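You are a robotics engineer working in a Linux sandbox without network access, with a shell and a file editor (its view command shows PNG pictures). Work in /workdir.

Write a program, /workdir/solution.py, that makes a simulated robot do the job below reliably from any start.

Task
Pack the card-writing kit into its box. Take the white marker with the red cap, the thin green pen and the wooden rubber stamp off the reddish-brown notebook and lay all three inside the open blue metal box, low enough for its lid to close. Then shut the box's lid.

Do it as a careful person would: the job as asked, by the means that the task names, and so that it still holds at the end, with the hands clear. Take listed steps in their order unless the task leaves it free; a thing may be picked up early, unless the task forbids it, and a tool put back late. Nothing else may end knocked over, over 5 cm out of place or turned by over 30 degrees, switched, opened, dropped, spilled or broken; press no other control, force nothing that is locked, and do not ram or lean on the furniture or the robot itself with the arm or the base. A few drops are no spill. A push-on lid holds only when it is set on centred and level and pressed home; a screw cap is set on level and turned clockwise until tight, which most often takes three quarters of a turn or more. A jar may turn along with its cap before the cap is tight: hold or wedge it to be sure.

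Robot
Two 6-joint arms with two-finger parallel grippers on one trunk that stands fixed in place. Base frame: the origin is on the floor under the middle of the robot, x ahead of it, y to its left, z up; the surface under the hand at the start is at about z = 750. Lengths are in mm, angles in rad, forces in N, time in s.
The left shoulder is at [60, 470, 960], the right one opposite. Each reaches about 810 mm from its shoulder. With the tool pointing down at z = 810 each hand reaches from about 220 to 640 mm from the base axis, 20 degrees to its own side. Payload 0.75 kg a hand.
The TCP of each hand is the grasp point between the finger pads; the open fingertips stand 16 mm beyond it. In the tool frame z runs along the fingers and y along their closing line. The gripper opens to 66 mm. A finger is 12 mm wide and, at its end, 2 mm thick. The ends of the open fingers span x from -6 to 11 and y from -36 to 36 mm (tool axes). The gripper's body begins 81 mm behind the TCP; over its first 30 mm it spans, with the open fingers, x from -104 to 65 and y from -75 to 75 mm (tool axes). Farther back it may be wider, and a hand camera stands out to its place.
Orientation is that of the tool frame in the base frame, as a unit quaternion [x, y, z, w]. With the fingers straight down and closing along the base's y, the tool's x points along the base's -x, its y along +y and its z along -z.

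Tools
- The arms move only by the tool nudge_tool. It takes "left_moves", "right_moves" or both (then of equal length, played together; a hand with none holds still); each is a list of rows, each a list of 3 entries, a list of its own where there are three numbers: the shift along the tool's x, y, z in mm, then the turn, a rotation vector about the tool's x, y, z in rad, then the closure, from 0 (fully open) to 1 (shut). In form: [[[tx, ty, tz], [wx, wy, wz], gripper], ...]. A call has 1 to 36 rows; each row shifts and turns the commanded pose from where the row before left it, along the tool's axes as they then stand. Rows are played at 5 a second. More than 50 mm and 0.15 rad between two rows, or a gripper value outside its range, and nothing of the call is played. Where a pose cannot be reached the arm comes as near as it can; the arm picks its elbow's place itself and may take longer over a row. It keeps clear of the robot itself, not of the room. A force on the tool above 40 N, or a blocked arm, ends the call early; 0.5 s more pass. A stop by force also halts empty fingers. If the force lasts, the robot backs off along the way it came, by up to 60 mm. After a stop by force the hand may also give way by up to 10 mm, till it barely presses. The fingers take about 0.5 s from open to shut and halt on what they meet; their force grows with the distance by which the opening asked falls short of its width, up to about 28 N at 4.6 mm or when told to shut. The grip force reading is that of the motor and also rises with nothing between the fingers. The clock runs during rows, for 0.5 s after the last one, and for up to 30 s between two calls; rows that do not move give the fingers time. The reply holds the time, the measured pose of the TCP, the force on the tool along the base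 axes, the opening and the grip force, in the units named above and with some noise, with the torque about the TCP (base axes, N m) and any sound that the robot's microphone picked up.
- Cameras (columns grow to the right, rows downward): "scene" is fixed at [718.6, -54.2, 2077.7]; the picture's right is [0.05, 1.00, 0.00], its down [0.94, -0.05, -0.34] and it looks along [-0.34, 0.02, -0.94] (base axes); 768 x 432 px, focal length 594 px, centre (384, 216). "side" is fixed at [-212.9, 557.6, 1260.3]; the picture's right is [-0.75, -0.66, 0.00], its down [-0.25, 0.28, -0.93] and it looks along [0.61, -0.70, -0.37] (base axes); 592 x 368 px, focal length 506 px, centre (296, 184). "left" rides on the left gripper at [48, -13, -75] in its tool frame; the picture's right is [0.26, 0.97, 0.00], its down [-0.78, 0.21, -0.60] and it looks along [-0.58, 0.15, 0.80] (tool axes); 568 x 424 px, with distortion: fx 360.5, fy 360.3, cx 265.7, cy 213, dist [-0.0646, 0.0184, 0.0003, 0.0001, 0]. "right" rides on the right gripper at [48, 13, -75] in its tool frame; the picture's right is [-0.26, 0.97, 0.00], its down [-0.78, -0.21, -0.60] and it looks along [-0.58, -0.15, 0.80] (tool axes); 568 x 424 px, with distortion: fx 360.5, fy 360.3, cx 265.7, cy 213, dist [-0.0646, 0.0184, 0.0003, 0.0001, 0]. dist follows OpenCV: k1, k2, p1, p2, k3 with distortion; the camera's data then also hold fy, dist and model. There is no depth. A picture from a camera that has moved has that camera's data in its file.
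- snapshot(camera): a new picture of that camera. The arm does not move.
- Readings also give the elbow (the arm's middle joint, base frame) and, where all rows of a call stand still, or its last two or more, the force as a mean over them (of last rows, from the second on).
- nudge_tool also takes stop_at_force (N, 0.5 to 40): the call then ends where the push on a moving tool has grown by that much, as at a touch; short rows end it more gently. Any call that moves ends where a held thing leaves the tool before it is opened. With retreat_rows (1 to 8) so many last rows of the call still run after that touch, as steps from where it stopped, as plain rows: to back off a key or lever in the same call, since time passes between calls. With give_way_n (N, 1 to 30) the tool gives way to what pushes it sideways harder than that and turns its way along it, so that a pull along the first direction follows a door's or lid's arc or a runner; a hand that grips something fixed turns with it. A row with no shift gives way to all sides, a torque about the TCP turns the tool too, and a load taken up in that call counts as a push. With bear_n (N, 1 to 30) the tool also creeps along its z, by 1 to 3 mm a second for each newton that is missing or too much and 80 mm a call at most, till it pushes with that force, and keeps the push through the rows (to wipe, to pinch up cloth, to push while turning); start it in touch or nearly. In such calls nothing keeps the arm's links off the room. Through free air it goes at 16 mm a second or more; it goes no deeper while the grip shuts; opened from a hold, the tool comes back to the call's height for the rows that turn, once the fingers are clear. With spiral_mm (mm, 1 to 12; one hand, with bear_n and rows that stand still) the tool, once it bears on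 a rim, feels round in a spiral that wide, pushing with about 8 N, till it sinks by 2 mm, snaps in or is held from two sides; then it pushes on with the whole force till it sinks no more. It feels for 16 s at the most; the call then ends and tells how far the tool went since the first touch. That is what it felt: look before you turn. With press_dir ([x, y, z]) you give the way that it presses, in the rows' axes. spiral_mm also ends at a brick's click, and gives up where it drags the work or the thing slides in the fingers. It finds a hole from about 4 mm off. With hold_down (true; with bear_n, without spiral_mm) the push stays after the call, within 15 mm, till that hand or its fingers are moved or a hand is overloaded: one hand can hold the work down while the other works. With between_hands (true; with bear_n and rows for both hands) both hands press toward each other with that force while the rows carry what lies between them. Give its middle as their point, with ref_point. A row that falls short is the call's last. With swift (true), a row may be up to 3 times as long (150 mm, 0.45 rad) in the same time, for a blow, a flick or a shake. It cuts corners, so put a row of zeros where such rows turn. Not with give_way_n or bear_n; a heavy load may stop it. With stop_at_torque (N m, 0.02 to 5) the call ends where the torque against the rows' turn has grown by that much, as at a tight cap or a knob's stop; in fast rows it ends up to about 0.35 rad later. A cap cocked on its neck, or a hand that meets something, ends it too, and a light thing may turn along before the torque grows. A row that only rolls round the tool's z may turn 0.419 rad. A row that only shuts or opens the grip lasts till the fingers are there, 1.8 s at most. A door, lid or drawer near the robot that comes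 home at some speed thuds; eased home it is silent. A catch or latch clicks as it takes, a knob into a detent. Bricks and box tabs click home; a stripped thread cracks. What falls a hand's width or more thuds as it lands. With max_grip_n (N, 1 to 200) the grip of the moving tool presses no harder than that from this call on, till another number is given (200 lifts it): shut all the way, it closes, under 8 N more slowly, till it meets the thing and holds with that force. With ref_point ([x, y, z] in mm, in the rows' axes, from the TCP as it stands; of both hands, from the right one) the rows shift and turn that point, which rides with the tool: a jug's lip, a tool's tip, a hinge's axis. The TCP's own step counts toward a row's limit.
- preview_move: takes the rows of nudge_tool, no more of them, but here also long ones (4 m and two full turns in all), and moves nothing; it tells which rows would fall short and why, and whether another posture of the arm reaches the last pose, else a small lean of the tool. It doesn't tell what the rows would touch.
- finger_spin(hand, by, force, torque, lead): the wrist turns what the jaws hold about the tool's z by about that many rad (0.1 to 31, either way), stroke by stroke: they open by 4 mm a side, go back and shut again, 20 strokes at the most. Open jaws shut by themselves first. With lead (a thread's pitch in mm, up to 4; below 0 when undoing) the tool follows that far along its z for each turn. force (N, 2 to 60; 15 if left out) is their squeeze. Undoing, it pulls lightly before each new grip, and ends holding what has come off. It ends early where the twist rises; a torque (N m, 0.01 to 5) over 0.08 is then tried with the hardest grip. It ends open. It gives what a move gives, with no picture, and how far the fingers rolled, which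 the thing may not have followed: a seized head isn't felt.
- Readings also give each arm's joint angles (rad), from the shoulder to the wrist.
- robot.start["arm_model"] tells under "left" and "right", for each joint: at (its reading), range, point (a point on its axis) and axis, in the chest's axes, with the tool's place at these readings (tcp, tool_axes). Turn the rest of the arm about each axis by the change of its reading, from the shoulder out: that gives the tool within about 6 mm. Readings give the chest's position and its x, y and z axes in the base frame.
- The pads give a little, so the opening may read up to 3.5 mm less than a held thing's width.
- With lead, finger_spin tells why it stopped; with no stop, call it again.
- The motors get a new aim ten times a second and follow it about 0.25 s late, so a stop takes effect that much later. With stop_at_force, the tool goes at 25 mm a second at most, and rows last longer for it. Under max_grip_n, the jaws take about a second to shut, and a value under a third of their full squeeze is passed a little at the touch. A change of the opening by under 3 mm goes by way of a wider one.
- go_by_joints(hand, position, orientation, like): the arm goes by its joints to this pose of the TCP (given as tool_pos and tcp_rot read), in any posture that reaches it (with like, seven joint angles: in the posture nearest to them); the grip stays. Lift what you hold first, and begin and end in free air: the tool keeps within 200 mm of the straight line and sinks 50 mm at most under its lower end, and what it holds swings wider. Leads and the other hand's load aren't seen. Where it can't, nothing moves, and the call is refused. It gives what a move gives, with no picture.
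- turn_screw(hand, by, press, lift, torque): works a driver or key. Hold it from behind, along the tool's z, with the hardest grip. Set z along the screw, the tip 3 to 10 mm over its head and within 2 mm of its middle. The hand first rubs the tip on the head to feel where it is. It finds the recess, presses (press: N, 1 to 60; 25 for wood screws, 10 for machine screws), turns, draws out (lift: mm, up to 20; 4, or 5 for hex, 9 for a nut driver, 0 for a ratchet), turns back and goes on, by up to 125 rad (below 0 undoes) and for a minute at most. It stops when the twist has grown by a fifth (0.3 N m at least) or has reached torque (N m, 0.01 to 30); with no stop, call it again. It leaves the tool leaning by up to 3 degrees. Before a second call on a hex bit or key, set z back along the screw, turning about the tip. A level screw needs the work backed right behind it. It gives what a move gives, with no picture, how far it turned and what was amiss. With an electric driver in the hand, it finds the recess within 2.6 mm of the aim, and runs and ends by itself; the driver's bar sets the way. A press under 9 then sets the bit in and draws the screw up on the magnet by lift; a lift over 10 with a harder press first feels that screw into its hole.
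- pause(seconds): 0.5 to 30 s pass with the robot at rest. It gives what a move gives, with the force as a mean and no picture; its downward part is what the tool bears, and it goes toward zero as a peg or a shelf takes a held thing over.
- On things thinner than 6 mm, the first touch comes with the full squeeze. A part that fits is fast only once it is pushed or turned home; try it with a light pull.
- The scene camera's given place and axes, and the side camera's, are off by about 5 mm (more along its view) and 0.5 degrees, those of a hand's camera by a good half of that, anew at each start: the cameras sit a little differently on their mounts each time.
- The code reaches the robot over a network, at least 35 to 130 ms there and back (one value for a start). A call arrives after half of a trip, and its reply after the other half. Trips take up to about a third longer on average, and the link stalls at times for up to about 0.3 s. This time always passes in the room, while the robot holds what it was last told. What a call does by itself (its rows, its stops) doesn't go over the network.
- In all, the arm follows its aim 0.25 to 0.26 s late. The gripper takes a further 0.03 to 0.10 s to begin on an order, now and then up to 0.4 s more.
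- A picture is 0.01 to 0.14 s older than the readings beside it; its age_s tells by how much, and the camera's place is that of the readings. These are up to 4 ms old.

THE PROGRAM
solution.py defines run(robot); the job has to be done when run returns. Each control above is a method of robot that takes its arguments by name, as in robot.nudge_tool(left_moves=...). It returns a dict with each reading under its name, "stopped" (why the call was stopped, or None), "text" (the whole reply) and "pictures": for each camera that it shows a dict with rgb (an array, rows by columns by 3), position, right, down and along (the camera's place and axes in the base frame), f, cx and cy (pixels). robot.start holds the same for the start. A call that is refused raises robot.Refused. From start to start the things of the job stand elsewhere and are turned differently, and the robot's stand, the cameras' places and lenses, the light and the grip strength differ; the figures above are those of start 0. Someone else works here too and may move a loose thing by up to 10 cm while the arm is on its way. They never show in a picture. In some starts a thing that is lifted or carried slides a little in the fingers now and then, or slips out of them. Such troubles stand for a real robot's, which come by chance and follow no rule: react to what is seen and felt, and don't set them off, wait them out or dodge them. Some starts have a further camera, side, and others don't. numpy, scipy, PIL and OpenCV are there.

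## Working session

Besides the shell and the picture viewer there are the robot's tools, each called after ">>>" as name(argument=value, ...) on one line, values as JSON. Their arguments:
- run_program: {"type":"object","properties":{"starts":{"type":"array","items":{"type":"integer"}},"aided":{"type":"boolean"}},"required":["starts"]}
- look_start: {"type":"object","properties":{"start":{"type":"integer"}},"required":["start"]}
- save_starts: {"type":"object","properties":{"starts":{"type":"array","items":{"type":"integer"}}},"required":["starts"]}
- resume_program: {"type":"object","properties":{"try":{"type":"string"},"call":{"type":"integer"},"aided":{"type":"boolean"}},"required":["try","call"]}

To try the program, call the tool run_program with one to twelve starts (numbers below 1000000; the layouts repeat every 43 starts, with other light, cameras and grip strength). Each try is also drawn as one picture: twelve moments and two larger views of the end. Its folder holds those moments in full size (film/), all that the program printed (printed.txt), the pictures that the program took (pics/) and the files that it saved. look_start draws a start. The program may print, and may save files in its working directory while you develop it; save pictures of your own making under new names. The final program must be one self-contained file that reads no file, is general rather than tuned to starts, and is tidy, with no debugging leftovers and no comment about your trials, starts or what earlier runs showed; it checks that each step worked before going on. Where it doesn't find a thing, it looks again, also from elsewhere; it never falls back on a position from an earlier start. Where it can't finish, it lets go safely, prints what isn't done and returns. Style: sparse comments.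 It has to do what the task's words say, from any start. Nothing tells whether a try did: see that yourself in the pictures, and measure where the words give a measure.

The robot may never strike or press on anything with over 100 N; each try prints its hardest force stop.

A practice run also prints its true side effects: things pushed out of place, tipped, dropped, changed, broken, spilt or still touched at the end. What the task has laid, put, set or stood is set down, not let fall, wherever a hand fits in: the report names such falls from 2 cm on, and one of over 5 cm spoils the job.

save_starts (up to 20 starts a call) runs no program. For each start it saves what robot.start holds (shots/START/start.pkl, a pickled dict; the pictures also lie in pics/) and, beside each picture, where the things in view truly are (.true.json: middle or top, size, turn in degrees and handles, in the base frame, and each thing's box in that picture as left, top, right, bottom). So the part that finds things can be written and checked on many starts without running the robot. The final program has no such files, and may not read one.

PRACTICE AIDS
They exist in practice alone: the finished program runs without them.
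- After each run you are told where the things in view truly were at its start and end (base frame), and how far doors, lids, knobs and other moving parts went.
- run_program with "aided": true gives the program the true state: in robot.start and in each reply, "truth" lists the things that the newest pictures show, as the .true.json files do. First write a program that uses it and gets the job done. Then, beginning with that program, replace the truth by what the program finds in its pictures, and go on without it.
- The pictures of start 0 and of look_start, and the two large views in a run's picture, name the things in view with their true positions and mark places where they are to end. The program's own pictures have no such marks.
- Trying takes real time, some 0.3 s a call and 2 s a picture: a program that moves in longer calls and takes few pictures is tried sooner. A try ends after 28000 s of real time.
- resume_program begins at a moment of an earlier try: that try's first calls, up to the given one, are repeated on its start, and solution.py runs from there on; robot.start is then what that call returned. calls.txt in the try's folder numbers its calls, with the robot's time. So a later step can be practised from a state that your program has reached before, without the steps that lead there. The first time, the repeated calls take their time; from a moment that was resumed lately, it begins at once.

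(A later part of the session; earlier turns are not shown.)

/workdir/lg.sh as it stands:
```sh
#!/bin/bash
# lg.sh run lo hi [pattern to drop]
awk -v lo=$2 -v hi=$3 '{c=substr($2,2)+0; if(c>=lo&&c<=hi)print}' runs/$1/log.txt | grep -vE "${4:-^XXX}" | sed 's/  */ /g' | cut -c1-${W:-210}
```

View /workdir/runs/027_start1315/film.png

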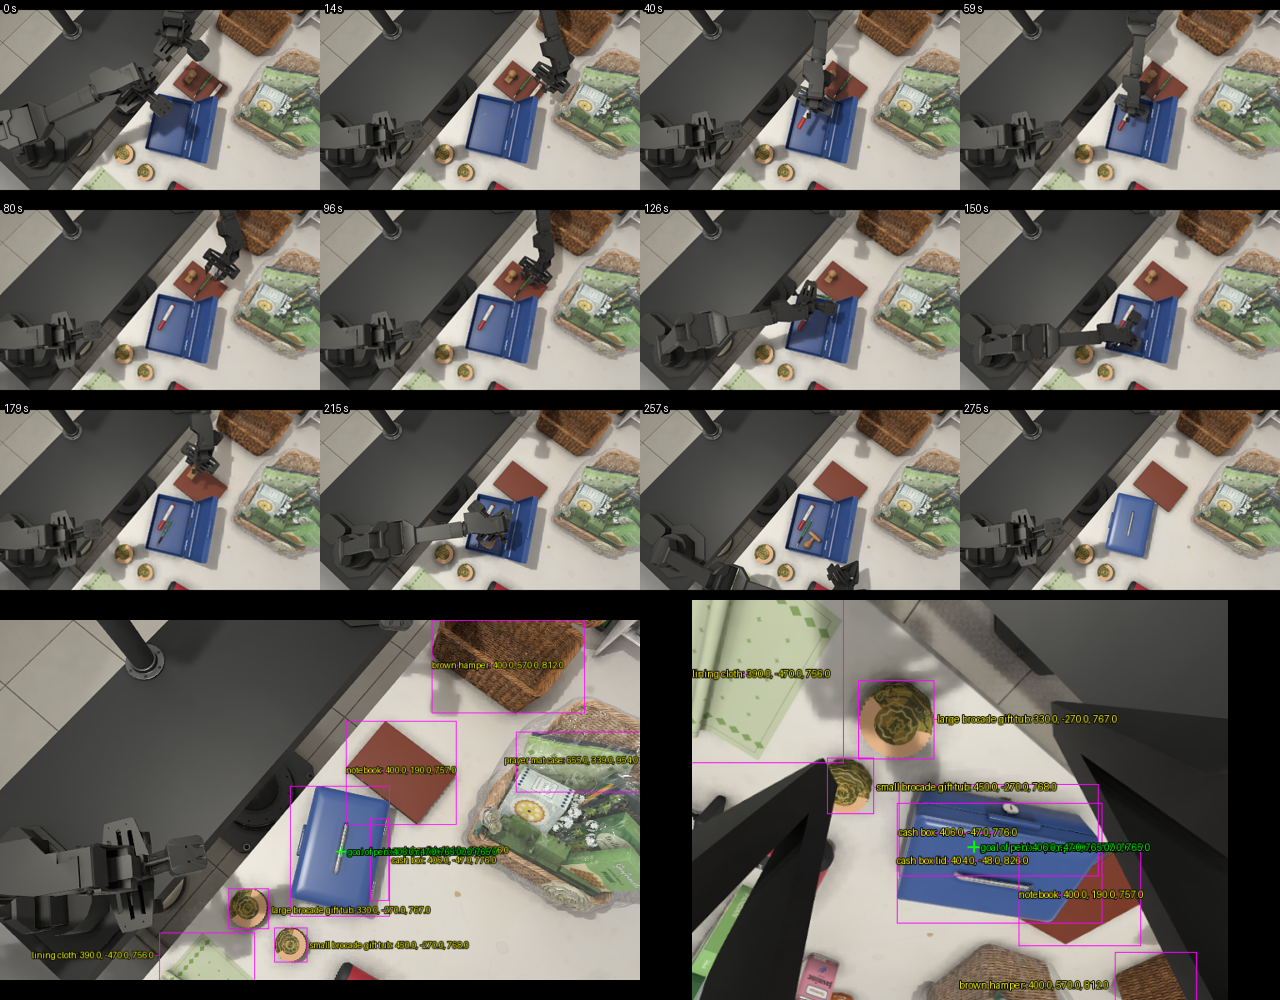

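>>> run_program(starts=[1296,1290,1291,1295,1297,1298,1300,1301,1303,1304,1305,1306])

```text
start 1296: the program ran to its end; ended at 328 s after 180 calls; force stops 0; side effects: cash box was pushed out of place; picture: runs/028_start1296/film.png
truly, at the start (base frame, mm): marker pen middle [420.0, 140.0, 773.0], turned -90.0 degrees; cash box middle [439.0, -54.0, 776.0], turned 4.0 degrees; rubber stamp middle [290.0, 140.0, 803.0], turned -90.0 degrees; pen middle [360.0, 140.0, 769.0], turned -90.0 degrees; cash box lid middle [430.0, 76.0, 884.0], turned to 105.0 degrees (shut 0.0, open 105.0); notebook middle [350.0, 140.0, 757.0], turned -90.0 degrees; prayer mat case middle [605.0, 289.0, 954.0], turned 21.0 degrees; lemon tart box middle [603.0, 196.0, 887.0], turned 5.0 degrees; white flower sprig middle [663.0, 183.0, 899.0], turned -82.0 degrees; white flower sprig middle [650.0, 238.0, 892.0], turned -81.0 degrees; large brocade gift tub middle [280.0, -320.0, 767.0], turned -90.0 degrees; leaf sprig middle [661.0, 234.0, 918.0], turned -81.0 degrees; leaf sprig middle [682.0, 174.0, 894.0], turned -81.0 degrees; small brocade gift tub middle [400.0, -320.0, 768.0], turned -90.0 degrees; white flower sprig middle [697.0, 179.0, 901.0], turned -81.0 degrees; shrink film middle [676.0, 238.0, 903.0]
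truly, at the end (base frame, mm): marker pen middle [472.0, -9.0, 780.0], turned -150.0 degrees; cash box middle [457.0, 10.0, 792.0], turned 33.0 degrees; rubber stamp middle [395.0, 11.0, 780.0], turned -47.0 degrees; pen middle [446.0, 24.0, 774.0], turned -148.0 degrees; cash box lid middle [452.0, 5.0, 842.0], turned to 0.2 degrees (shut 0.0, open 105.0); large brocade gift tub middle [280.0, -320.0, 767.0], turned -90.0 degrees; small brocade gift tub middle [400.0, -320.0, 768.0], turned -90.0 degrees; notebook middle [338.0, 157.0, 757.0], turned -84.0 degrees; brown hamper middle [350.0, 520.0, 812.0], turned -90.0 degrees; prayer mat case middle [605.0, 279.0, 957.0], turned 21.0 degrees; brown hamper lid middle [350.0, 654.0, 971.0], turned to 110.0 degrees (shut 0.0, open 110.0); lining cloth middle [340.0, -520.0, 756.0]; lemon tart box middle [604.0, 189.0, 889.0], turned 5.0 degrees; heat gun switch middle [572.0, -367.0, 804.0], slid to 0.0 (shut 0.0, open 21.0); white flower sprig middle [650.0, 233.0, 893.0], turned -80.0 degrees
truly, parts that move: cash box lid turns from 0 (shut) to 105 (open) degrees: 105 at the start, -0 to 105 on the way, 0.2 at the end; brown hamper lid turns from 0 (shut) to 110 (open) degrees: 110 at the start, 110 to 110 on the way, 110 at the end; heat gun switch slides from 0 (shut) to 21 (open) mm: 0 at the start, 0 to 0 on the way, 0 at the end; packed hamper lid turns from 0 (shut) to 110 (open) degrees: 109.5 at the start, 109.5 to 109.5 on the way, 109.5 at the end
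Trying again: the lid has not come down.
The kit is packed and the lid is shut.
sim 327 s, real 745 s, cpu 23 s, 180 calls

start 1290: the program ran to its end; ended at 351 s after 204 calls; force stops 0; side effects: none; picture: runs/028_start1290/film.png
truly, at the start (base frame, mm): marker pen middle [420.0, 90.0, 773.0], turned -90.0 degrees; cash box middle [427.0, -108.0, 776.0], turned -1.0 degrees; rubber stamp middle [290.0, 90.0, 803.0], turned -90.0 degrees; pen middle [360.0, 90.0, 769.0], turned -90.0 degrees; cash box lid middle [429.0, 22.0, 884.0], turned to 105.0 degrees (shut 0.0, open 105.0); notebook middle [350.0, 90.0, 757.0], turned -90.0 degrees; prayer mat case middle [605.0, 239.0, 954.0], turned 21.0 degrees; lemon tart box middle [603.0, 146.0, 887.0], turned 5.0 degrees; white flower sprig middle [663.0, 133.0, 899.0], turned -82.0 degrees; white flower sprig middle [650.0, 188.0, 892.0], turned -81.0 degrees; large brocade gift tub middle [280.0, -370.0, 767.0], turned -90.0 degrees; leaf sprig middle [661.0, 184.0, 918.0], turned -81.0 degrees; small brocade gift tub middle [400.0, -370.0, 768.0], turned -90.0 degrees; leaf sprig middle [682.0, 124.0, 894.0], turned -81.0 degrees; white flower sprig middle [697.0, 129.0, 901.0], turned -81.0 degrees; shrink film middle [676.0, 188.0, 903.0]
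truly, at the end (base frame, mm): marker pen middle [456.0, -146.0, 764.0], turned -180.0 degrees; cash box middle [427.0, -108.0, 776.0], turned -1.0 degrees; rubber stamp middle [401.0, -87.0, 770.0], turned -90.0 degrees; pen middle [389.0, -130.0, 760.0], turned 179.0 degrees; cash box lid middle [427.0, -110.0, 826.0], turned to -0.0 degrees (shut 0.0, open 105.0); large brocade gift tub middle [280.0, -370.0, 767.0], turned -90.0 degrees; brown hamper middle [350.0, 470.0, 812.0], turned -90.0 degrees; brown hamper lid middle [350.0, 604.0, 971.0], turned to 110.0 degrees (shut 0.0, open 110.0); small brocade gift tub middle [400.0, -370.0, 768.0], turned -90.0 degrees; notebook middle [350.0, 89.0, 757.0], turned -90.0 degrees; prayer mat case middle [605.0, 239.0, 954.0], turned 21.0 degrees; lining cloth middle [340.0, -570.0, 756.0]
truly, parts that move: cash box lid turns from 0 (shut) to 105 (open) degrees: 105 at the start, -0 to 105 on the way, -0 at the end; brown hamper lid turns from 0 (shut) to 110 (open) degrees: 110 at the start, 110 to 110 on the way, 110 at the end; packed hamper lid turns from 0 (shut) to 110 (open) degrees: 109.5 at the start, 109.5 to 109.5 on the way, 109.5 at the end; heat gun switch slides from 0 (shut) to 21 (open) mm: 0 at the start, 0 to 0 on the way, 0 at the end
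Trying again: the left arm stopped: stopped in row 9 (left hand): the held thing left the tool; the commanded pose is now the measured one.
The kit is packed and the lid is shut.
sim 350 s, real 676 s, cpu 23 s, 204 calls

start 1291: the program ran to its end; ended at 303 s after 171 calls; force stops 0; side effects: none; picture: runs/028_start1291/film.png
truly, at the start (base frame, mm): marker pen middle [420.0, 190.0, 773.0], turned -90.0 degrees; cash box middle [450.0, -61.0, 776.0], turned -179.0 degrees; rubber stamp middle [290.0, 190.0, 803.0], turned -90.0 degrees; pen middle [360.0, 190.0, 769.0], turned -90.0 degrees; cash box lid middle [452.0, -191.0, 884.0], turned to 105.0 degrees (shut 0.0, open 105.0); large brocade gift tub middle [280.0, -270.0, 767.0], turned -90.0 degrees; notebook middle [350.0, 190.0, 757.0], turned -90.0 degrees; small brocade gift tub middle [400.0, -270.0, 768.0], turned -90.0 degrees; lemon tart box middle [603.0, 246.0, 887.0], turned 5.0 degrees; prayer mat case middle [605.0, 339.0, 954.0], turned 21.0 degrees; white flower sprig middle [663.0, 233.0, 899.0], turned -82.0 degrees; white flower sprig middle [650.0, 288.0, 892.0], turned -81.0 degrees
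truly, at the end (base frame, mm): marker pen middle [445.0, -26.0, 764.0], turned -173.0 degrees; cash box middle [450.0, -61.0, 776.0], turned -179.0 degrees; rubber stamp middle [516.0, -80.0, 770.0], turned 0.0 degrees; pen middle [415.0, -76.0, 759.0], turned -180.0 degrees; cash box lid middle [450.0, -59.0, 826.0], turned to -0.0 degrees (shut 0.0, open 105.0); large brocade gift tub middle [280.0, -270.0, 767.0], turned -90.0 degrees; small brocade gift tub middle [400.0, -270.0, 768.0], turned -90.0 degrees; notebook middle [350.0, 190.0, 757.0], turned -90.0 degrees; lining cloth middle [340.0, -470.0, 756.0]; prayer mat case middle [605.0, 339.0, 954.0], turned 21.0 degrees; brown hamper middle [350.0, 570.0, 812.0], turned -90.0 degrees; lemon tart box middle [603.0, 246.0, 887.0], turned 5.0 degrees; heat gun switch middle [572.0, -317.0, 804.0], slid to 0.0 (shut 0.0, open 21.0); brown hamper lid middle [350.0, 704.0, 971.0], turned to 110.0 degrees (shut 0.0, open 110.0)
truly, parts that move: cash box lid turns from 0 (shut) to 105 (open) degrees: 105 at the start, -0 to 105 on the way, -0 at the end; brown hamper lid turns from 0 (shut) to 110 (open) degrees: 110 at the start, 110 to 110 on the way, 110 at the end; heat gun switch slides from 0 (shut) to 21 (open) mm: 0 at the start, 0 to 0 on the way, 0 at the end; packed hamper lid turns from 0 (shut) to 110 (open) degrees: 109.5 at the start, 109.5 to 109.5 on the way, 109.5 at the end
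The kit is packed and the lid is shut.
sim 302 s, real 561 s, cpu 19 s, 171 calls

start 1295: the program ran to its end; ended at 281 s after 168 calls; force stops 0; side effects: none; picture: runs/028_start1295/film.png
truly, at the start (base frame, mm): marker pen middle [420.0, 140.0, 773.0], turned -90.0 degrees; cash box middle [352.0, -111.0, 776.0], turned -99.0 degrees; rubber stamp middle [290.0, 140.0, 803.0], turned -90.0 degrees; pen middle [360.0, 140.0, 769.0], turned -90.0 degrees; cash box lid middle [480.0, -132.0, 884.0], turned to 105.0 degrees (shut 0.0, open 105.0); notebook middle [350.0, 140.0, 757.0], turned -90.0 degrees; large brocade gift tub middle [280.0, -320.0, 767.0], turned -90.0 degrees; prayer mat case middle [605.0, 289.0, 954.0], turned 21.0 degrees; small brocade gift tub middle [400.0, -320.0, 768.0], turned -90.0 degrees; lemon tart box middle [603.0, 196.0, 887.0], turned 5.0 degrees; white flower sprig middle [663.0, 183.0, 899.0], turned -82.0 degrees; white flower sprig middle [650.0, 239.0, 892.0], turned -81.0 degrees; leaf sprig middle [661.0, 234.0, 918.0], turned -81.0 degrees; leaf sprig middle [682.0, 174.0, 894.0], turned -81.0 degrees; white flower sprig middle [697.0, 180.0, 901.0], turned -81.0 degrees
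truly, at the end (base frame, mm): marker pen middle [307.0, -107.0, 762.0], turned -99.0 degrees; cash box middle [352.0, -111.0, 776.0], turned -99.0 degrees; rubber stamp middle [392.0, -72.0, 770.0], turned -11.0 degrees; pen middle [357.0, -106.0, 759.0], turned -81.0 degrees; cash box lid middle [350.0, -111.0, 826.0], turned to -0.0 degrees (shut 0.0, open 105.0); large brocade gift tub middle [280.0, -320.0, 767.0], turned -90.0 degrees; small brocade gift tub middle [400.0, -320.0, 768.0], turned -90.0 degrees; brown hamper middle [350.0, 520.0, 812.0], turned -90.0 degrees; brown hamper lid middle [350.0, 654.0, 971.0], turned to 110.0 degrees (shut 0.0, open 110.0); notebook middle [350.0, 140.0, 757.0], turned -90.0 degrees; prayer mat case middle [605.0, 289.0, 954.0], turned 21.0 degrees; lining cloth middle [340.0, -520.0, 756.0]; lemon tart box middle [603.0, 196.0, 887.0], turned 5.0 degrees; heat gun switch middle [572.0, -367.0, 804.0], slid to 0.0 (shut 0.0, open 21.0)
truly, parts that move: cash box lid turns from 0 (shut) to 105 (open) degrees: 105 at the start, -0 to 105 on the way, -0 at the end; brown hamper lid turns from 0 (shut) to 110 (open) degrees: 110 at the start, 110 to 110 on the way, 110 at the end; heat gun switch slides from 0 (shut) to 21 (open) mm: 0 at the start, 0 to 0 on the way, 0 at the end
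The kit is packed and the lid is shut.
sim 280 s, real 471 s, cpu 20 s, 168 calls

start 1297: the program ran to its end; ended at 283 s after 169 calls; force stops 0; side effects: none; picture: runs/028_start1297/film.png
truly, at the start (base frame, mm): marker pen middle [470.0, 140.0, 773.0], turned -90.0 degrees; cash box middle [435.0, -87.0, 776.0], turned -23.0 degrees; rubber stamp middle [340.0, 140.0, 803.0], turned -90.0 degrees; pen middle [410.0, 140.0, 769.0], turned -90.0 degrees; cash box lid middle [485.0, 33.0, 884.0], turned to 105.0 degrees (shut 0.0, open 105.0); notebook middle [400.0, 140.0, 757.0], turned -90.0 degrees; large brocade gift tub middle [330.0, -320.0, 767.0], turned -90.0 degrees; prayer mat case middle [655.0, 289.0, 954.0], turned 21.0 degrees; lemon tart box middle [653.0, 196.0, 887.0], turned 5.0 degrees; white flower sprig middle [713.0, 183.0, 899.0], turned -82.0 degrees; white flower sprig middle [700.0, 238.0, 892.0], turned -81.0 degrees; small brocade gift tub middle [450.0, -320.0, 768.0], turned -90.0 degrees; leaf sprig middle [711.0, 234.0, 918.0], turned -81.0 degrees; leaf sprig middle [732.0, 174.0, 894.0], turned -81.0 degrees; white flower sprig middle [747.0, 179.0, 901.0], turned -81.0 degrees; shrink film middle [726.0, 238.0, 903.0]
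truly, at the end (base frame, mm): marker pen middle [420.0, -118.0, 764.0], turned -23.0 degrees; cash box middle [435.0, -87.0, 776.0], turned -23.0 degrees; rubber stamp middle [488.0, -74.0, 770.0], turned -143.0 degrees; pen middle [399.0, -80.0, 760.0], turned -22.0 degrees; cash box lid middle [434.0, -89.0, 826.0], turned to -0.0 degrees (shut 0.0, open 105.0); large brocade gift tub middle [330.0, -320.0, 767.0], turned -90.0 degrees; small brocade gift tub middle [450.0, -320.0, 768.0], turned -90.0 degrees; brown hamper middle [400.0, 520.0, 812.0], turned -90.0 degrees; notebook middle [400.0, 140.0, 757.0], turned -90.0 degrees; brown hamper lid middle [400.0, 654.0, 971.0], turned to 110.0 degrees (shut 0.0, open 110.0); lining cloth middle [390.0, -520.0, 756.0]; prayer mat case middle [655.0, 289.0, 954.0], turned 21.0 degrees
truly, parts that move: cash box lid turns from 0 (shut) to 105 (open) degrees: 105 at the start, -0 to 105 on the way, -0 at the end; brown hamper lid turns from 0 (shut) to 110 (open) degrees: 110 at the start, 110 to 110 on the way, 110 at the end; heat gun switch slides from 0 (shut) to 21 (open) mm: 0 at the start, 0 to 0 on the way, 0 at the end; packed hamper lid turns from 0 (shut) to 110 (open) degrees: 109.5 at the start, 109.5 to 109.5 on the way, 109.5 at the end
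The kit is packed and the lid is shut.
sim 282 s, real 555 s, cpu 19 s, 169 calls

start 1298: the program ran to its end; ended at 311 s after 178 calls; force stops 0; side effects: none; picture: runs/028_start1298/film.png
truly, at the start (base frame, mm): marker pen middle [470.0, 90.0, 773.0], turned -90.0 degrees; cash box middle [357.0, -157.0, 776.0], turned 96.0 degrees; rubber stamp middle [340.0, 90.0, 803.0], turned -90.0 degrees; pen middle [410.0, 90.0, 769.0], turned -90.0 degrees; cash box lid middle [228.0, -171.0, 884.0], turned to 105.0 degrees (shut 0.0, open 105.0); notebook middle [400.0, 90.0, 757.0], turned -90.0 degrees; large brocade gift tub middle [330.0, -370.0, 767.0], turned -90.0 degrees; small brocade gift tub middle [450.0, -370.0, 768.0], turned -90.0 degrees; lemon tart box middle [653.0, 146.0, 887.0], turned 5.0 degrees; prayer mat case middle [655.0, 239.0, 954.0], turned 21.0 degrees; white flower sprig middle [713.0, 133.0, 899.0], turned -82.0 degrees
truly, at the end (base frame, mm): marker pen middle [387.0, -155.0, 764.0], turned -84.0 degrees; cash box middle [357.0, -157.0, 776.0], turned 96.0 degrees; rubber stamp middle [313.0, -117.0, 772.0], turned -170.0 degrees; pen middle [337.0, -162.0, 758.0], turned 84.0 degrees; cash box lid middle [359.0, -157.0, 826.0], turned to -0.0 degrees (shut 0.0, open 105.0); large brocade gift tub middle [330.0, -370.0, 767.0], turned -90.0 degrees; brown hamper lid middle [400.0, 604.0, 971.0], turned to 110.0 degrees (shut 0.0, open 110.0); brown hamper middle [400.0, 470.0, 812.0], turned -90.0 degrees; small brocade gift tub middle [450.0, -370.0, 768.0], turned -90.0 degrees; notebook middle [400.0, 90.0, 757.0], turned -90.0 degrees; prayer mat case middle [655.0, 239.0, 954.0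], turned 21.0 degrees; lining cloth middle [390.0, -570.0, 756.0]
truly, parts that move: cash box lid turns from 0 (shut) to 105 (open) degrees: 105 at the start, -0 to 105 on the way, -0 at the end; brown hamper lid turns from 0 (shut) to 110 (open) degrees: 110 at the start, 110 to 110 on the way, 110 at the end
The kit is packed and the lid is shut.
sim 311 s, real 564 s, cpu 23 s, 178 calls

start 1300: the program ran to its end; ended at 271 s after 161 calls; force stops 0; side effects: none; picture: runs/028_start1300/film.png
truly, at the start (base frame, mm): marker pen middle [420.0, 140.0, 773.0], turned -90.0 degrees; cash box middle [314.0, -98.0, 776.0], turned -79.0 degrees; rubber stamp middle [290.0, 140.0, 803.0], turned -90.0 degrees; pen middle [360.0, 140.0, 769.0], turned -90.0 degrees; cash box lid middle [442.0, -74.0, 884.0], turned to 105.0 degrees (shut 0.0, open 105.0); notebook middle [350.0, 140.0, 757.0], turned -90.0 degrees; large brocade gift tub middle [280.0, -320.0, 767.0], turned -90.0 degrees; prayer mat case middle [605.0, 289.0, 954.0], turned 21.0 degrees; lemon tart box middle [603.0, 196.0, 887.0], turned 5.0 degrees; small brocade gift tub middle [400.0, -320.0, 768.0], turned -90.0 degrees; white flower sprig middle [663.0, 183.0, 899.0], turned -82.0 degrees; white flower sprig middle [650.0, 238.0, 892.0], turned -81.0 degrees; leaf sprig middle [661.0, 234.0, 918.0], turned -81.0 degrees; leaf sprig middle [682.0, 174.0, 894.0], turned -81.0 degrees; white flower sprig middle [697.0, 179.0, 901.0], turned -81.0 degrees
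truly, at the end (base frame, mm): marker pen middle [272.0, -67.0, 763.0], turned -79.0 degrees; cash box middle [314.0, -98.0, 776.0], turned -79.0 degrees; rubber stamp middle [340.0, -46.0, 770.0], turned 41.0 degrees; pen middle [308.0, -141.0, 758.0], turned -79.0 degrees; cash box lid middle [312.0, -98.0, 826.0], turned to -0.0 degrees (shut 0.0, open 105.0); large brocade gift tub middle [280.0, -320.0, 767.0], turned -90.0 degrees; small brocade gift tub middle [400.0, -320.0, 768.0], turned -90.0 degrees; brown hamper middle [350.0, 520.0, 812.0], turned -90.0 degrees; notebook middle [350.0, 140.0, 757.0], turned -90.0 degrees; prayer mat case middle [605.0, 289.0, 954.0], turned 21.0 degrees; lining cloth middle [340.0, -520.0, 756.0]; lemon tart box middle [603.0, 196.0, 887.0], turned 5.0 degrees
truly, parts that move: cash box lid turns from 0 (shut) to 105 (open) degrees: 105 at the start, -0 to 105 on the way, -0 at the end; brown hamper lid turns from 0 (shut) to 110 (open) degrees: 110 at the start, 110 to 110 on the way, 110 at the end; heat gun switch slides from 0 (shut) to 21 (open) mm: 0 at the start, 0 to 0 on the way, 0 at the end; packed hamper lid turns from 0 (shut) to 110 (open) degrees: 109.5 at the start, 109.5 to 109.5 on the way, 109.5 at the end
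The kit is packed and the lid is shut.
sim 271 s, real 534 s, cpu 20 s, 161 calls

start 1301: the program ran to its end; ended at 262 s after 162 calls; force stops 0; side effects: none; picture: runs/028_start1301/film.png
truly, at the start (base frame, mm): marker pen middle [420.0, 190.0, 773.0], turned -90.0 degrees; cash box middle [350.0, -40.0, 776.0], turned 101.0 degrees; rubber stamp middle [290.0, 190.0, 803.0], turned -90.0 degrees; pen middle [360.0, 190.0, 769.0], turned -90.0 degrees; cash box lid middle [222.0, -64.0, 884.0], turned to 105.0 degrees (shut 0.0, open 105.0); prayer mat case middle [605.0, 339.0, 954.0], turned 21.0 degrees; lemon tart box middle [603.0, 246.0, 887.0], turned 5.0 degrees; notebook middle [350.0, 190.0, 757.0], turned -90.0 degrees; white flower sprig middle [663.0, 233.0, 899.0], turned -82.0 degrees; white flower sprig middle [650.0, 288.0, 892.0], turned -81.0 degrees; leaf sprig middle [661.0, 284.0, 918.0], turned -81.0 degrees; leaf sprig middle [682.0, 224.0, 894.0], turned -81.0 degrees; white flower sprig middle [697.0, 229.0, 901.0], turned -81.0 degrees; packed hamper lid middle [668.0, 390.0, 976.0], turned to 109.5 degrees (shut 0.0, open 110.0); shrink film middle [676.0, 288.0, 903.0]; large brocade gift tub middle [280.0, -270.0, 767.0], turned -90.0 degrees
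truly, at the end (base frame, mm): marker pen middle [376.0, 0.0, 763.0], turned -79.0 degrees; cash box middle [350.0, -40.0, 776.0], turned 101.0 degrees; rubber stamp middle [324.0, 17.0, 770.0], turned 161.0 degrees; pen middle [373.0, -68.0, 759.0], turned 100.0 degrees; cash box lid middle [352.0, -40.0, 826.0], turned to -0.0 degrees (shut 0.0, open 105.0); large brocade gift tub middle [280.0, -270.0, 767.0], turned -90.0 degrees; small brocade gift tub middle [400.0, -270.0, 768.0], turned -90.0 degrees; notebook middle [350.0, 190.0, 757.0], turned -90.0 degrees; lining cloth middle [340.0, -470.0, 756.0]; prayer mat case middle [605.0, 339.0, 954.0], turned 21.0 degrees; brown hamper middle [350.0, 570.0, 812.0], turned -90.0 degrees; lemon tart box middle [603.0, 246.0, 887.0], turned 5.0 degrees; heat gun switch middle [572.0, -317.0, 804.0], slid to 0.0 (shut 0.0, open 21.0)
truly, parts that move: cash box lid turns from 0 (shut) to 105 (open) degrees: 105 at the start, -0 to 105 on the way, -0 at the end; packed hamper lid turns from 0 (shut) to 110 (open) degrees: 109.5 at the start, 109.5 to 109.5 on the way, 109.5 at the end; heat gun switch slides from 0 (shut) to 21 (open) mm: 0 at the start, 0 to 0 on the way, 0 at the end
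The kit is packed and the lid is shut.
sim 262 s, real 459 s, cpu 19 s, 162 calls

start 1303: the program ran to its end; ended at 305 s after 175 calls; force stops 0; side effects: none; picture: runs/028_start1303/film.png
truly, at the start (base frame, mm): marker pen middle [420.0, 90.0, 773.0], turned -90.0 degrees; cash box middle [414.0, -173.0, 776.0], turned -177.0 degrees; rubber stamp middle [290.0, 90.0, 803.0], turned -90.0 degrees; pen middle [360.0, 90.0, 769.0], turned -90.0 degrees; cash box lid middle [421.0, -303.0, 884.0], turned to 105.0 degrees (shut 0.0, open 105.0); notebook middle [350.0, 90.0, 757.0], turned -90.0 degrees; small brocade gift tub middle [400.0, -370.0, 768.0], turned -90.0 degrees; large brocade gift tub middle [280.0, -370.0, 767.0], turned -90.0 degrees; lemon tart box middle [603.0, 146.0, 887.0], turned 5.0 degrees; prayer mat case middle [605.0, 239.0, 954.0], turned 21.0 degrees; heat gun switch middle [572.0, -417.0, 804.0], slid to 0.0 (shut 0.0, open 21.0); white flower sprig middle [663.0, 133.0, 899.0], turned -82.0 degrees; heat gun middle [643.0, -392.0, 782.0], turned 10.0 degrees; white flower sprig middle [650.0, 189.0, 892.0], turned -81.0 degrees; leaf sprig middle [661.0, 184.0, 918.0], turned -81.0 degrees; leaf sprig middle [682.0, 124.0, 894.0], turned -81.0 degrees
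truly, at the end (base frame, mm): marker pen middle [443.0, -145.0, 764.0], turned -178.0 degrees; cash box middle [414.0, -173.0, 776.0], turned -177.0 degrees; rubber stamp middle [370.0, -202.0, 770.0], turned 63.0 degrees; pen middle [378.0, -133.0, 759.0], turned -177.0 degrees; cash box lid middle [414.0, -171.0, 826.0], turned to -0.0 degrees (shut 0.0, open 105.0); large brocade gift tub middle [280.0, -370.0, 767.0], turned -90.0 degrees; brown hamper middle [350.0, 470.0, 812.0], turned -90.0 degrees; brown hamper lid middle [350.0, 604.0, 971.0], turned to 110.0 degrees (shut 0.0, open 110.0); small brocade gift tub middle [400.0, -370.0, 768.0], turned -90.0 degrees; notebook middle [350.0, 90.0, 757.0], turned -90.0 degrees; prayer mat case middle [605.0, 239.0, 954.0], turned 21.0 degrees; lining cloth middle [340.0, -570.0, 756.0]
truly, parts that move: cash box lid turns from 0 (shut) to 105 (open) degrees: 105 at the start, -0 to 105 on the way, -0 at the end; heat gun switch slides from 0 (shut) to 21 (open) mm: 0 at the start, 0 to 0 on the way, 0 at the end; brown hamper lid turns from 0 (shut) to 110 (open) degrees: 110 at the start, 110 to 110 on the way, 110 at the end; packed hamper lid turns from 0 (shut) to 110 (open) degrees: 109.5 at the start, 109.5 to 109.5 on the way, 109.5 at the end
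The kit is packed and the lid is shut.
sim 304 s, real 597 s, cpu 22 s, 175 calls

start 1304: the program ran to its end; ended at 326 s after 197 calls; force stops 0; side effects: none; picture: runs/028_start1304/film.png
truly, at the start (base frame, mm): marker pen middle [420.0, 140.0, 773.0], turned -90.0 degrees; cash box middle [341.0, -123.0, 776.0], turned -158.0 degrees; rubber stamp middle [290.0, 140.0, 803.0], turned -90.0 degrees; pen middle [360.0, 140.0, 769.0], turned -90.0 degrees; cash box lid middle [390.0, -244.0, 884.0], turned to 105.0 degrees (shut 0.0, open 105.0); large brocade gift tub middle [280.0, -320.0, 767.0], turned -90.0 degrees; small brocade gift tub middle [400.0, -320.0, 768.0], turned -90.0 degrees; notebook middle [350.0, 140.0, 757.0], turned -90.0 degrees; lemon tart box middle [603.0, 196.0, 887.0], turned 5.0 degrees; prayer mat case middle [605.0, 289.0, 954.0], turned 21.0 degrees; white flower sprig middle [663.0, 183.0, 899.0], turned -82.0 degrees; heat gun switch middle [572.0, -367.0, 804.0], slid to 0.0 (shut 0.0, open 21.0); white flower sprig middle [650.0, 238.0, 892.0], turned -81.0 degrees; heat gun middle [643.0, -342.0, 782.0], turned 10.0 degrees; leaf sprig middle [661.0, 234.0, 918.0], turned -81.0 degrees; leaf sprig middle [682.0, 174.0, 894.0], turned -81.0 degrees
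truly, at the end (base frame, mm): marker pen middle [292.0, -109.0, 764.0], turned 21.0 degrees; cash box middle [341.0, -123.0, 776.0], turned -158.0 degrees; rubber stamp middle [307.0, -165.0, 770.0], turned 112.0 degrees; pen middle [362.0, -109.0, 758.0], turned -158.0 degrees; cash box lid middle [340.0, -121.0, 826.0], turned to -0.0 degrees (shut 0.0, open 105.0); large brocade gift tub middle [280.0, -320.0, 767.0], turned -90.0 degrees; small brocade gift tub middle [400.0, -320.0, 768.0], turned -90.0 degrees; brown hamper middle [350.0, 520.0, 812.0], turned -90.0 degrees; brown hamper lid middle [350.0, 654.0, 971.0], turned to 110.0 degrees (shut 0.0, open 110.0); notebook middle [350.0, 140.0, 757.0], turned -90.0 degrees; lining cloth middle [340.0, -520.0, 756.0]; prayer mat case middle [605.0, 289.0, 954.0], turned 21.0 degrees
truly, parts that move: cash box lid turns from 0 (shut) to 105 (open) degrees: 105 at the start, -0 to 105 on the way, -0 at the end; heat gun switch slides from 0 (shut) to 21 (open) mm: 0 at the start, 0 to 0 on the way, 0 at the end; brown hamper lid turns from 0 (shut) to 110 (open) degrees: 110 at the start, 110 to 110 on the way, 110 at the end
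Trying again: the left arm stopped: stopped in row 25 (left hand): the held thing left the tool; the commanded pose is now the measured one.
The kit is packed and the lid is shut.
sim 325 s, real 558 s, cpu 24 s, 197 calls

start 1305: the program ran to its end; ended at 310 s after 177 calls; force stops 0; side effects: none; picture: runs/028_start1305/film.png
truly, at the start (base frame, mm): marker pen middle [420.0, 140.0, 773.0], turned -90.0 degrees; cash box middle [436.0, -73.0, 776.0], turned 0.0 degrees; rubber stamp middle [290.0, 140.0, 803.0], turned -90.0 degrees; pen middle [360.0, 140.0, 769.0], turned -90.0 degrees; cash box lid middle [436.0, 57.0, 884.0], turned to 105.0 degrees (shut 0.0, open 105.0); notebook middle [350.0, 140.0, 757.0], turned -90.0 degrees; prayer mat case middle [605.0, 289.0, 954.0], turned 21.0 degrees; lemon tart box middle [603.0, 196.0, 887.0], turned 5.0 degrees; white flower sprig middle [663.0, 183.0, 899.0], turned -82.0 degrees; white flower sprig middle [650.0, 238.0, 892.0], turned -81.0 degrees; leaf sprig middle [661.0, 234.0, 918.0], turned -81.0 degrees; large brocade gift tub middle [280.0, -320.0, 767.0], turned -90.0 degrees; leaf sprig middle [682.0, 174.0, 894.0], turned -81.0 degrees; white flower sprig middle [697.0, 179.0, 901.0], turned -81.0 degrees; shrink film middle [676.0, 238.0, 903.0]; packed hamper lid middle [668.0, 340.0, 976.0], turned to 109.5 degrees (shut 0.0, open 110.0)
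truly, at the end (base frame, mm): marker pen middle [464.0, -111.0, 764.0], turned 179.0 degrees; cash box middle [436.0, -73.0, 776.0], turned 0.0 degrees; rubber stamp middle [482.0, -48.0, 770.0], turned -119.0 degrees; pen middle [399.0, -85.0, 758.0], turned 180.0 degrees; cash box lid middle [436.0, -75.0, 826.0], turned to -0.0 degrees (shut 0.0, open 105.0); large brocade gift tub middle [280.0, -320.0, 767.0], turned -90.0 degrees; small brocade gift tub middle [400.0, -320.0, 768.0], turned -90.0 degrees; notebook middle [350.0, 140.0, 757.0], turned -90.0 degrees; brown hamper middle [350.0, 520.0, 812.0], turned -90.0 degrees; prayer mat case middle [605.0, 289.0, 954.0], turned 21.0 degrees; lining cloth middle [340.0, -520.0, 756.0]; brown hamper lid middle [350.0, 654.0, 971.0], turned to 110.0 degrees (shut 0.0, open 110.0); lemon tart box middle [603.0, 196.0, 887.0], turned 5.0 degrees; heat gun switch middle [572.0, -367.0, 804.0], slid to 0.0 (shut 0.0, open 21.0); white flower sprig middle [650.0, 238.0, 892.0], turned -81.0 degrees
truly, parts that move: cash box lid turns from 0 (shut) to 105 (open) degrees: 105 at the start, -0 to 105 on the way, -0 at the end; packed hamper lid turns from 0 (shut) to 110 (open) degrees: 109.5 at the start, 109.5 to 109.5 on the way, 109.5 at the end; brown hamper lid turns from 0 (shut) to 110 (open) degrees: 110 at the start, 110 to 110 on the way, 110 at the end; heat gun switch slides from 0 (shut) to 21 (open) mm: 0 at the start, 0 to 0 on the way, 0 at the end
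The kit is packed and the lid is shut.
sim 309 s, real 583 s, cpu 19 s, 177 calls

start 1306: the program ran to its end; ended at 336 s after 181 calls; force stops 0; side effects: none; picture: runs/028_start1306/film.png
truly, at the start (base frame, mm): marker pen middle [470.0, 140.0, 773.0], turned -90.0 degrees; cash box middle [362.0, -95.0, 776.0], turned 174.0 degrees; rubber stamp middle [340.0, 140.0, 803.0], turned -90.0 degrees; pen middle [410.0, 140.0, 769.0], turned -90.0 degrees; cash box lid middle [348.0, -224.0, 884.0], turned to 105.0 degrees (shut 0.0, open 105.0); notebook middle [400.0, 140.0, 757.0], turned -90.0 degrees; large brocade gift tub middle [330.0, -320.0, 767.0], turned -90.0 degrees; lemon tart box middle [653.0, 196.0, 887.0], turned 5.0 degrees; prayer mat case middle [655.0, 289.0, 954.0], turned 21.0 degrees; small brocade gift tub middle [450.0, -320.0, 768.0], turned -90.0 degrees
truly, at the end (base frame, mm): marker pen middle [395.0, -68.0, 764.0], turned 173.0 degrees; cash box middle [362.0, -95.0, 776.0], turned 174.0 degrees; rubber stamp middle [401.0, -126.0, 770.0], turned -98.0 degrees; pen middle [334.0, -89.0, 758.0], turned -5.0 degrees; cash box lid middle [362.0, -93.0, 826.0], turned to -0.0 degrees (shut 0.0, open 105.0); large brocade gift tub middle [330.0, -320.0, 767.0], turned -90.0 degrees; small brocade gift tub middle [450.0, -320.0, 768.0], turned -90.0 degrees; brown hamper middle [400.0, 520.0, 812.0], turned -90.0 degrees; notebook middle [400.0, 140.0, 757.0], turned -90.0 degrees; brown hamper lid middle [400.0, 654.0, 971.0], turned to 110.0 degrees (shut 0.0, open 110.0); lining cloth middle [390.0, -520.0, 756.0]; prayer mat case middle [655.0, 289.0, 954.0], turned 21.0 degrees
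truly, parts that move: cash box lid turns from 0 (shut) to 105 (open) degrees: 105 at the start, -0 to 105 on the way, -0 at the end; brown hamper lid turns from 0 (shut) to 110 (open) degrees: 110 at the start, 110 to 110 on the way, 110 at the end; heat gun switch slides from 0 (shut) to 21 (open) mm: 0 at the start, 0 to 0 on the way, 0 at the end
The kit is packed and the lid is shut.
sim 335 s, real 594 s, cpu 21 s, 181 calls
```

View /workdir/runs/028_start1296/film.png

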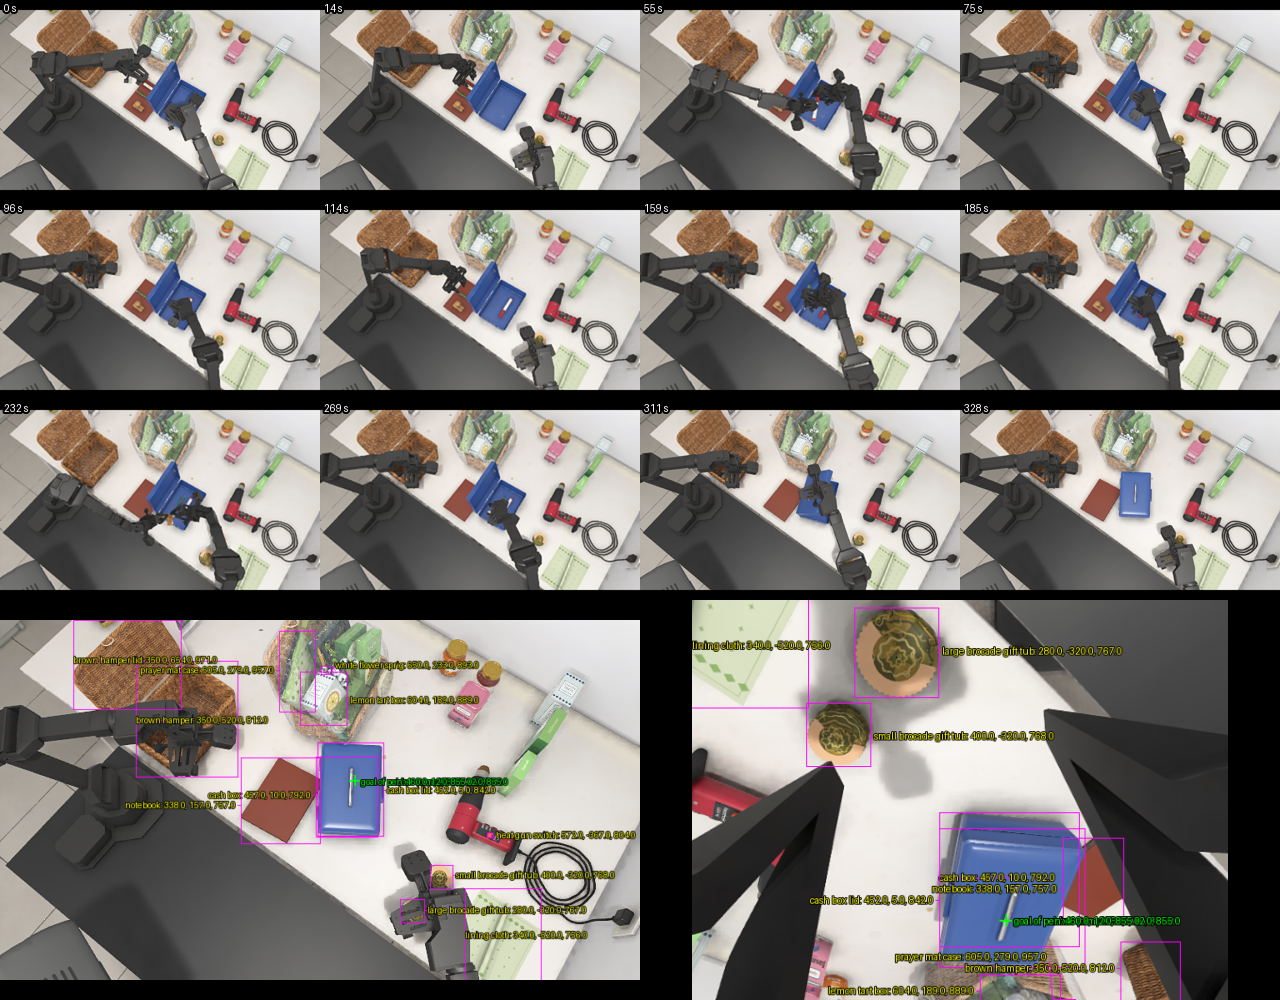

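```bash
cd /workdir; W=170 ./lg.sh 028_start1296 160 180; for r in 1290 1304; do echo; grep -B7 -A6 -m1 "held thing" runs/028_start$r/log.txt | sed 's/  */ /g' | cut -c1-230; done; ls runs | grep -E "^0(17|18|19|20|21|25|26)" | tr '\n' ' '; ls runs/028_start1296/film runs/028_start1296/pics | head -70 | tr '\n' ' '
```

```text
277.0 c160 look right True (356 -18 918) tilt0 yaw-86 innov [ 0.8 2.1 0.5 0.2 -0.1 -0. ] dq [-1.2 -0. -0. 3.4 0.9 1.6] c [-6.8 4. 0.3 -0. 0. 0. ] b 0.99/0.27 n 0.00/0.00 
277.0 c160 stamp (338 -27 767) tilt90 yaw105
282.7 c161 follow r (213 -299 1066) tilt1 yaw55 miss [-2.3 0.5 -3.8 0.2 0.6 -0.2] w 66.0 F [8.2, 9.1, 5.4]
282.7 c162 survey lid 105 b (430 -49 750) tilt0 yaw-176 0.96/1.00 | n (339 148 750) tilt0 yaw180 0.97/0.72 | m (436 -70 761) tilt0 yaw-177 0.92/1.00 | p (426 -32 757) til
282.7 c162 PLAN lid left 10 (351 131 997) tilt20 yaw-35 (362 -33 995) tilt20 yaw-35
287.8 c163 follow l (352 131 998) tilt20 yaw-34 miss [ 1.3 0.2 0.9 -0.2 -0.1 0.4] w 0.2 F [-11.1, 9.3, -1.7]
287.8 c164 survey lid 105 b (430 -49 750) tilt0 yaw-176 0.96/1.00 | n (339 148 750) tilt0 yaw180 0.97/0.62 | m (436 -70 761) tilt0 yaw-177 0.92/1.00 | p (425 -32 757) til
290.0 c165 follow l (349 131 956) tilt20 yaw-35 miss [-1.6 0.3 -0.5 0.1 -0.1 -0.2] w 0.2 F [2.9, -2.1, 6.7]
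291.9 c166 follow l (351 131 922) tilt20 yaw-35 miss [ 0.4 0.1 -0.3 0.2 0.1 -0.3] w 0.2 F [3.2, -3.0, 7.4]
298.5 c167 follow l (363 -33 942) tilt20 yaw-35 miss [ 1.1 0.8 1.8 0.2 -0.3 0.2] w 0.2 F [-16.8, 24.1, -5.2]
300.7 c168 follow l (360 -34 995) tilt20 yaw-35 miss [-1.9 -0.7 0.6 -0.1 0.1 0.1] w 0.2 F [-18.2, 27.0, -9.6]
304.3 c169 follow l (217 301 1067) tilt1 yaw-55 miss [ 1.7 1.4 -3.4 -0.1 0.5 -0.1] w 65.8 F [8.1, -10.7, 5.5]
304.3 c170 survey lid 45 b (445 -15 750) tilt0 yaw-160 0.96/1.00 | n (340 147 750) tilt0 yaw180 0.98/0.89 | m (456 -34 761) tilt0 yaw-161 0.00/0.00 | p (436 -0 757) tilt0
304.3 c170 TROUBLE the lid has not come down
304.3 c171 survey lid 45 b (445 -15 750) tilt0 yaw-160 0.97/1.00 | n (340 147 750) tilt0 yaw180 0.98/0.89 | m (456 -34 761) tilt0 yaw-161 0.00/0.00 | p (436 -0 757) tilt0
304.3 c171 PLAN lid right 10 (365 0 1028) tilt20 yaw48 (397 -90 898) tilt20 yaw48
310.5 c172 follow r (363 0 1030) tilt20 yaw48 miss [-1.6 -0.4 1.8 -0. -0.4 -0.1] w 0.0 F [-12.4, -20.9, -7.4]
310.5 c173 survey lid 45 b (445 -14 750) tilt0 yaw-161 0.93/0.71 | n (340 148 750) tilt0 yaw180 1.00/0.84 | m (456 -33 761) tilt0 yaw-162 0.00/0.00 | p (436 1 757) tilt0 
312.8 c174 follow r (366 0 987) tilt20 yaw48 miss [ 1.2 -0.1 -0.7 -0.2 0. 0.4] w 0.0 F [3.0, 4.8, 7.2]
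314.8 c175 follow r (365 2 954) tilt20 yaw48 miss [ 0.3 1.4 0.8 -0.1 0.2 0.2] w 0.0 F [4.3, 3.7, 7.0]
321.4 c176 TEXT None ['heard: click']
321.4 c176 follow r (397 -86 852) tilt21 yaw47 miss [-0. 3.9 8.9 1.1 -0.6 -0.5] w 0.0 F [0.8, 2.4, 14.9]
323.7 c177 follow r (396 -93 889) tilt19 yaw48 miss [-0.7 -3.4 -9.4 -0.9 0.6 0.2] w 0.0 F [-2.1, -0.5, -9.3]
326.9 c178 follow r (216 -300 1066) tilt0 yaw55 miss [ 0.9 -0.3 -4. 0.2 -0.1 -0.3] w 66.1 F [8.7, 8.9, 5.3]
326.9 c179 survey lid 0 b (450 19 750) tilt0 yaw-147 0.66/1.00 | n (328 165 750) tilt0 yaw-174 0.99/0.96 | m (466 2 761) tilt0 yaw-148 0.00/0.00 | p (438 31 757) tilt0 ya
326.9 c180 survey lid 0 b (455 22 750) tilt0 yaw-147 0.66/1.00 | n (328 165 750) tilt0 yaw-174 0.98/0.97 | m (470 5 761) tilt0 yaw-148 0.00/0.00 | p (443 34 757) tilt0 ya

135.3 c83 step 2.0 [357.6 125.1 782.1] F [4.2, -3.1, -5.7]
136.3 c84 step 2.0 [356.8 126.1 782.1] F [5.2, -4.8, -7.4]
137.2 c85 step 2.0 [356. 126.5 782.1] F [5.0, -4.1, -8.4]
138.6 c86 opening l 0 9.9 33.1
138.6 c86 HOLD left off [-3.4 5.1 -3.1 -0.9 -1.4 0.2]
140.9 c87 follow l (356 127 855) tilt13 yaw90 miss [ 0.8 0.6 -2.5 0.5 0.2 0.5] w 9.8 F [-0.2, 1.5, -10.2]
140.9 c87 PASS left 17 (376 -23 1038) tilt56 yaw13
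144.0 c88 TEXT stopped in row 9 (left hand): the held thing left the tool; the commanded pose is now the measured one ['stopped in row 9 (left hand): the held thing left the tool; the commanded pose is now the measured one']
144.0 c88 TROUBLE the left arm stopped: stopped in row 9 (left hand): the held thing left the tool; the commanded pose is now the measured one
145.2 c89 TROUBLE the pen slipped out
145.2 c89 LET GO (334 135 932) tilt8 yaw-115
149.9 c90 follow l (216 298 1065) tilt1 yaw-55 miss [ 1.4 -2.1 -5. 0.9 0.2 0. ] w 66.1 F [9.2, -8.7, 4.2]
149.9 c91 survey lid 105 b (426 -111 750) tilt0 yaw179 0.97/1.00 | n (349 87 750) tilt0 yaw-0 0.94/0.69 | m (454 -149 761) tilt0 yaw-180 0.95/1.00 | p (346 120 769) tilt0 yaw-91 0.95/0.93 | s (289 88 764) tilt0 yaw91 0.96/0.71
149.9 c92 look left True (217 299 1064) tilt1 yaw-55 innov [ 0.6 0.8 -0.7 0.2 0. -0.1] dq [-0.6 0. 0.1 0.3 0.6 -1.2] c [ 6.7 -0.1 1.2 0.2 0.2 0.1] b 0.94/0.85 n 0.68/0.92 m 0.00/0.00 p 0.85/0.99 s 0.99/1.00

120.5 c80 step 2.0 [369.1 97.8 780.7] F [7.3, -10.4, -3.8]
121.5 c81 step 2.0 [368.4 98.5 780.6] F [4.7, -6.4, -4.0]
122.5 c82 step 2.0 [368.1 99.2 781.1] F [5.2, -7.3, -4.9]
124.0 c83 opening l 0 8.8 32.8
124.0 c83 HOLD left off [ 5.5 -4. 0.6 0.8 1.5 0.1]
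126.6 c84 follow l (366 99 855) tilt17 yaw-91 miss [-1.9 0.2 -1.2 -0. 0.5 -0.1] w 8.8 F [-2.0, 3.5, -8.6]
126.6 c84 PASS left 22 (322 72 887) tilt56 yaw167
133.0 c85 TEXT stopped in row 25 (left hand): the held thing left the tool; the commanded pose is now the measured one ['stopped in row 25 (left hand): the held thing left the tool; the commanded pose is now the measured one']
133.0 c85 TROUBLE the left arm stopped: stopped in row 25 (left hand): the held thing left the tool; the commanded pose is now the measured one
134.2 c86 TROUBLE the pen slipped out
134.2 c86 LET GO (284 48 899) tilt30 yaw10
137.8 c87 follow l (216 299 1068) tilt0 yaw-56 miss [ 0.7 -0.8 -2.4 0.4 0.1 -0.6] w 66.1 F [8.8, -9.3, 4.9]
137.8 c88 survey lid 105 b (349 -131 750) tilt0 yaw22 0.96/1.00 | n (362 129 750) tilt0 yaw180 0.98/1.00 | m (298 -117 761) tilt0 yaw21 0.82/1.00 | p (388 16 755) tilt0 yaw10 0.91/1.00 | s (299 130 764) tilt0 yaw-92 1.00/1.00
137.8 c89 look left True (216 298 1067) tilt0 yaw-56 innov [ 0.6 -1.1 -0.5 0. -0. -0.1] dq [ 0.6 -0.1 0.2 -2.7 -0.9 2.9] c [ 9.9 -7.9 1.4 -0. 0. -0.6] b 0.96/0.38 n 0.96/0.97 m 0.85/0.61 p 0.90/0.98 s 0.97/1.00
017_start178 018_start118 019_start118 020_start118 021_start120 runs/028_start1296/film: 00_0s.png 01_14s.png 02_55s.png 03_75s.png 04_96s.png 05_114s.png 06_159s.png 07_185s.png 08_232s.png 09_269s.png 10_311s.png 11_328s.png  runs/028_start1296/pics: 000_left.json 000_left.png 000_right.json 000_right.png 000_scene.json 000_scene.png 000_side.json 000_side.png 004_scene.json 004_scene.png 005_left.json 005_left.png 006_right.json 006_right.png 009_scene.json 009_scene.png 010_left.json 010_left.png 012_left.json 012_left.png 034_right.json 034_right.png 049_scene.json 049_scene.png 051_scene.json 051_scene.png 073_right.json 073_right.png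 076_scene.json 076_scene.png 077_left.json 077_left.png 078_right.json 078_right.png 081_scene.json 081_scene.png 082_left.json 082_left.png 084_left.json 084_left.png 104_right.json 104_right.png 116_scene.json 116_scene.png 118_scene.json 118_scene.png 139_right.json 139_right.png 141_scene.json 141_scene.png 142_left.json 142_left.png 143_right.json 143_right.png 145_scene.json 
```

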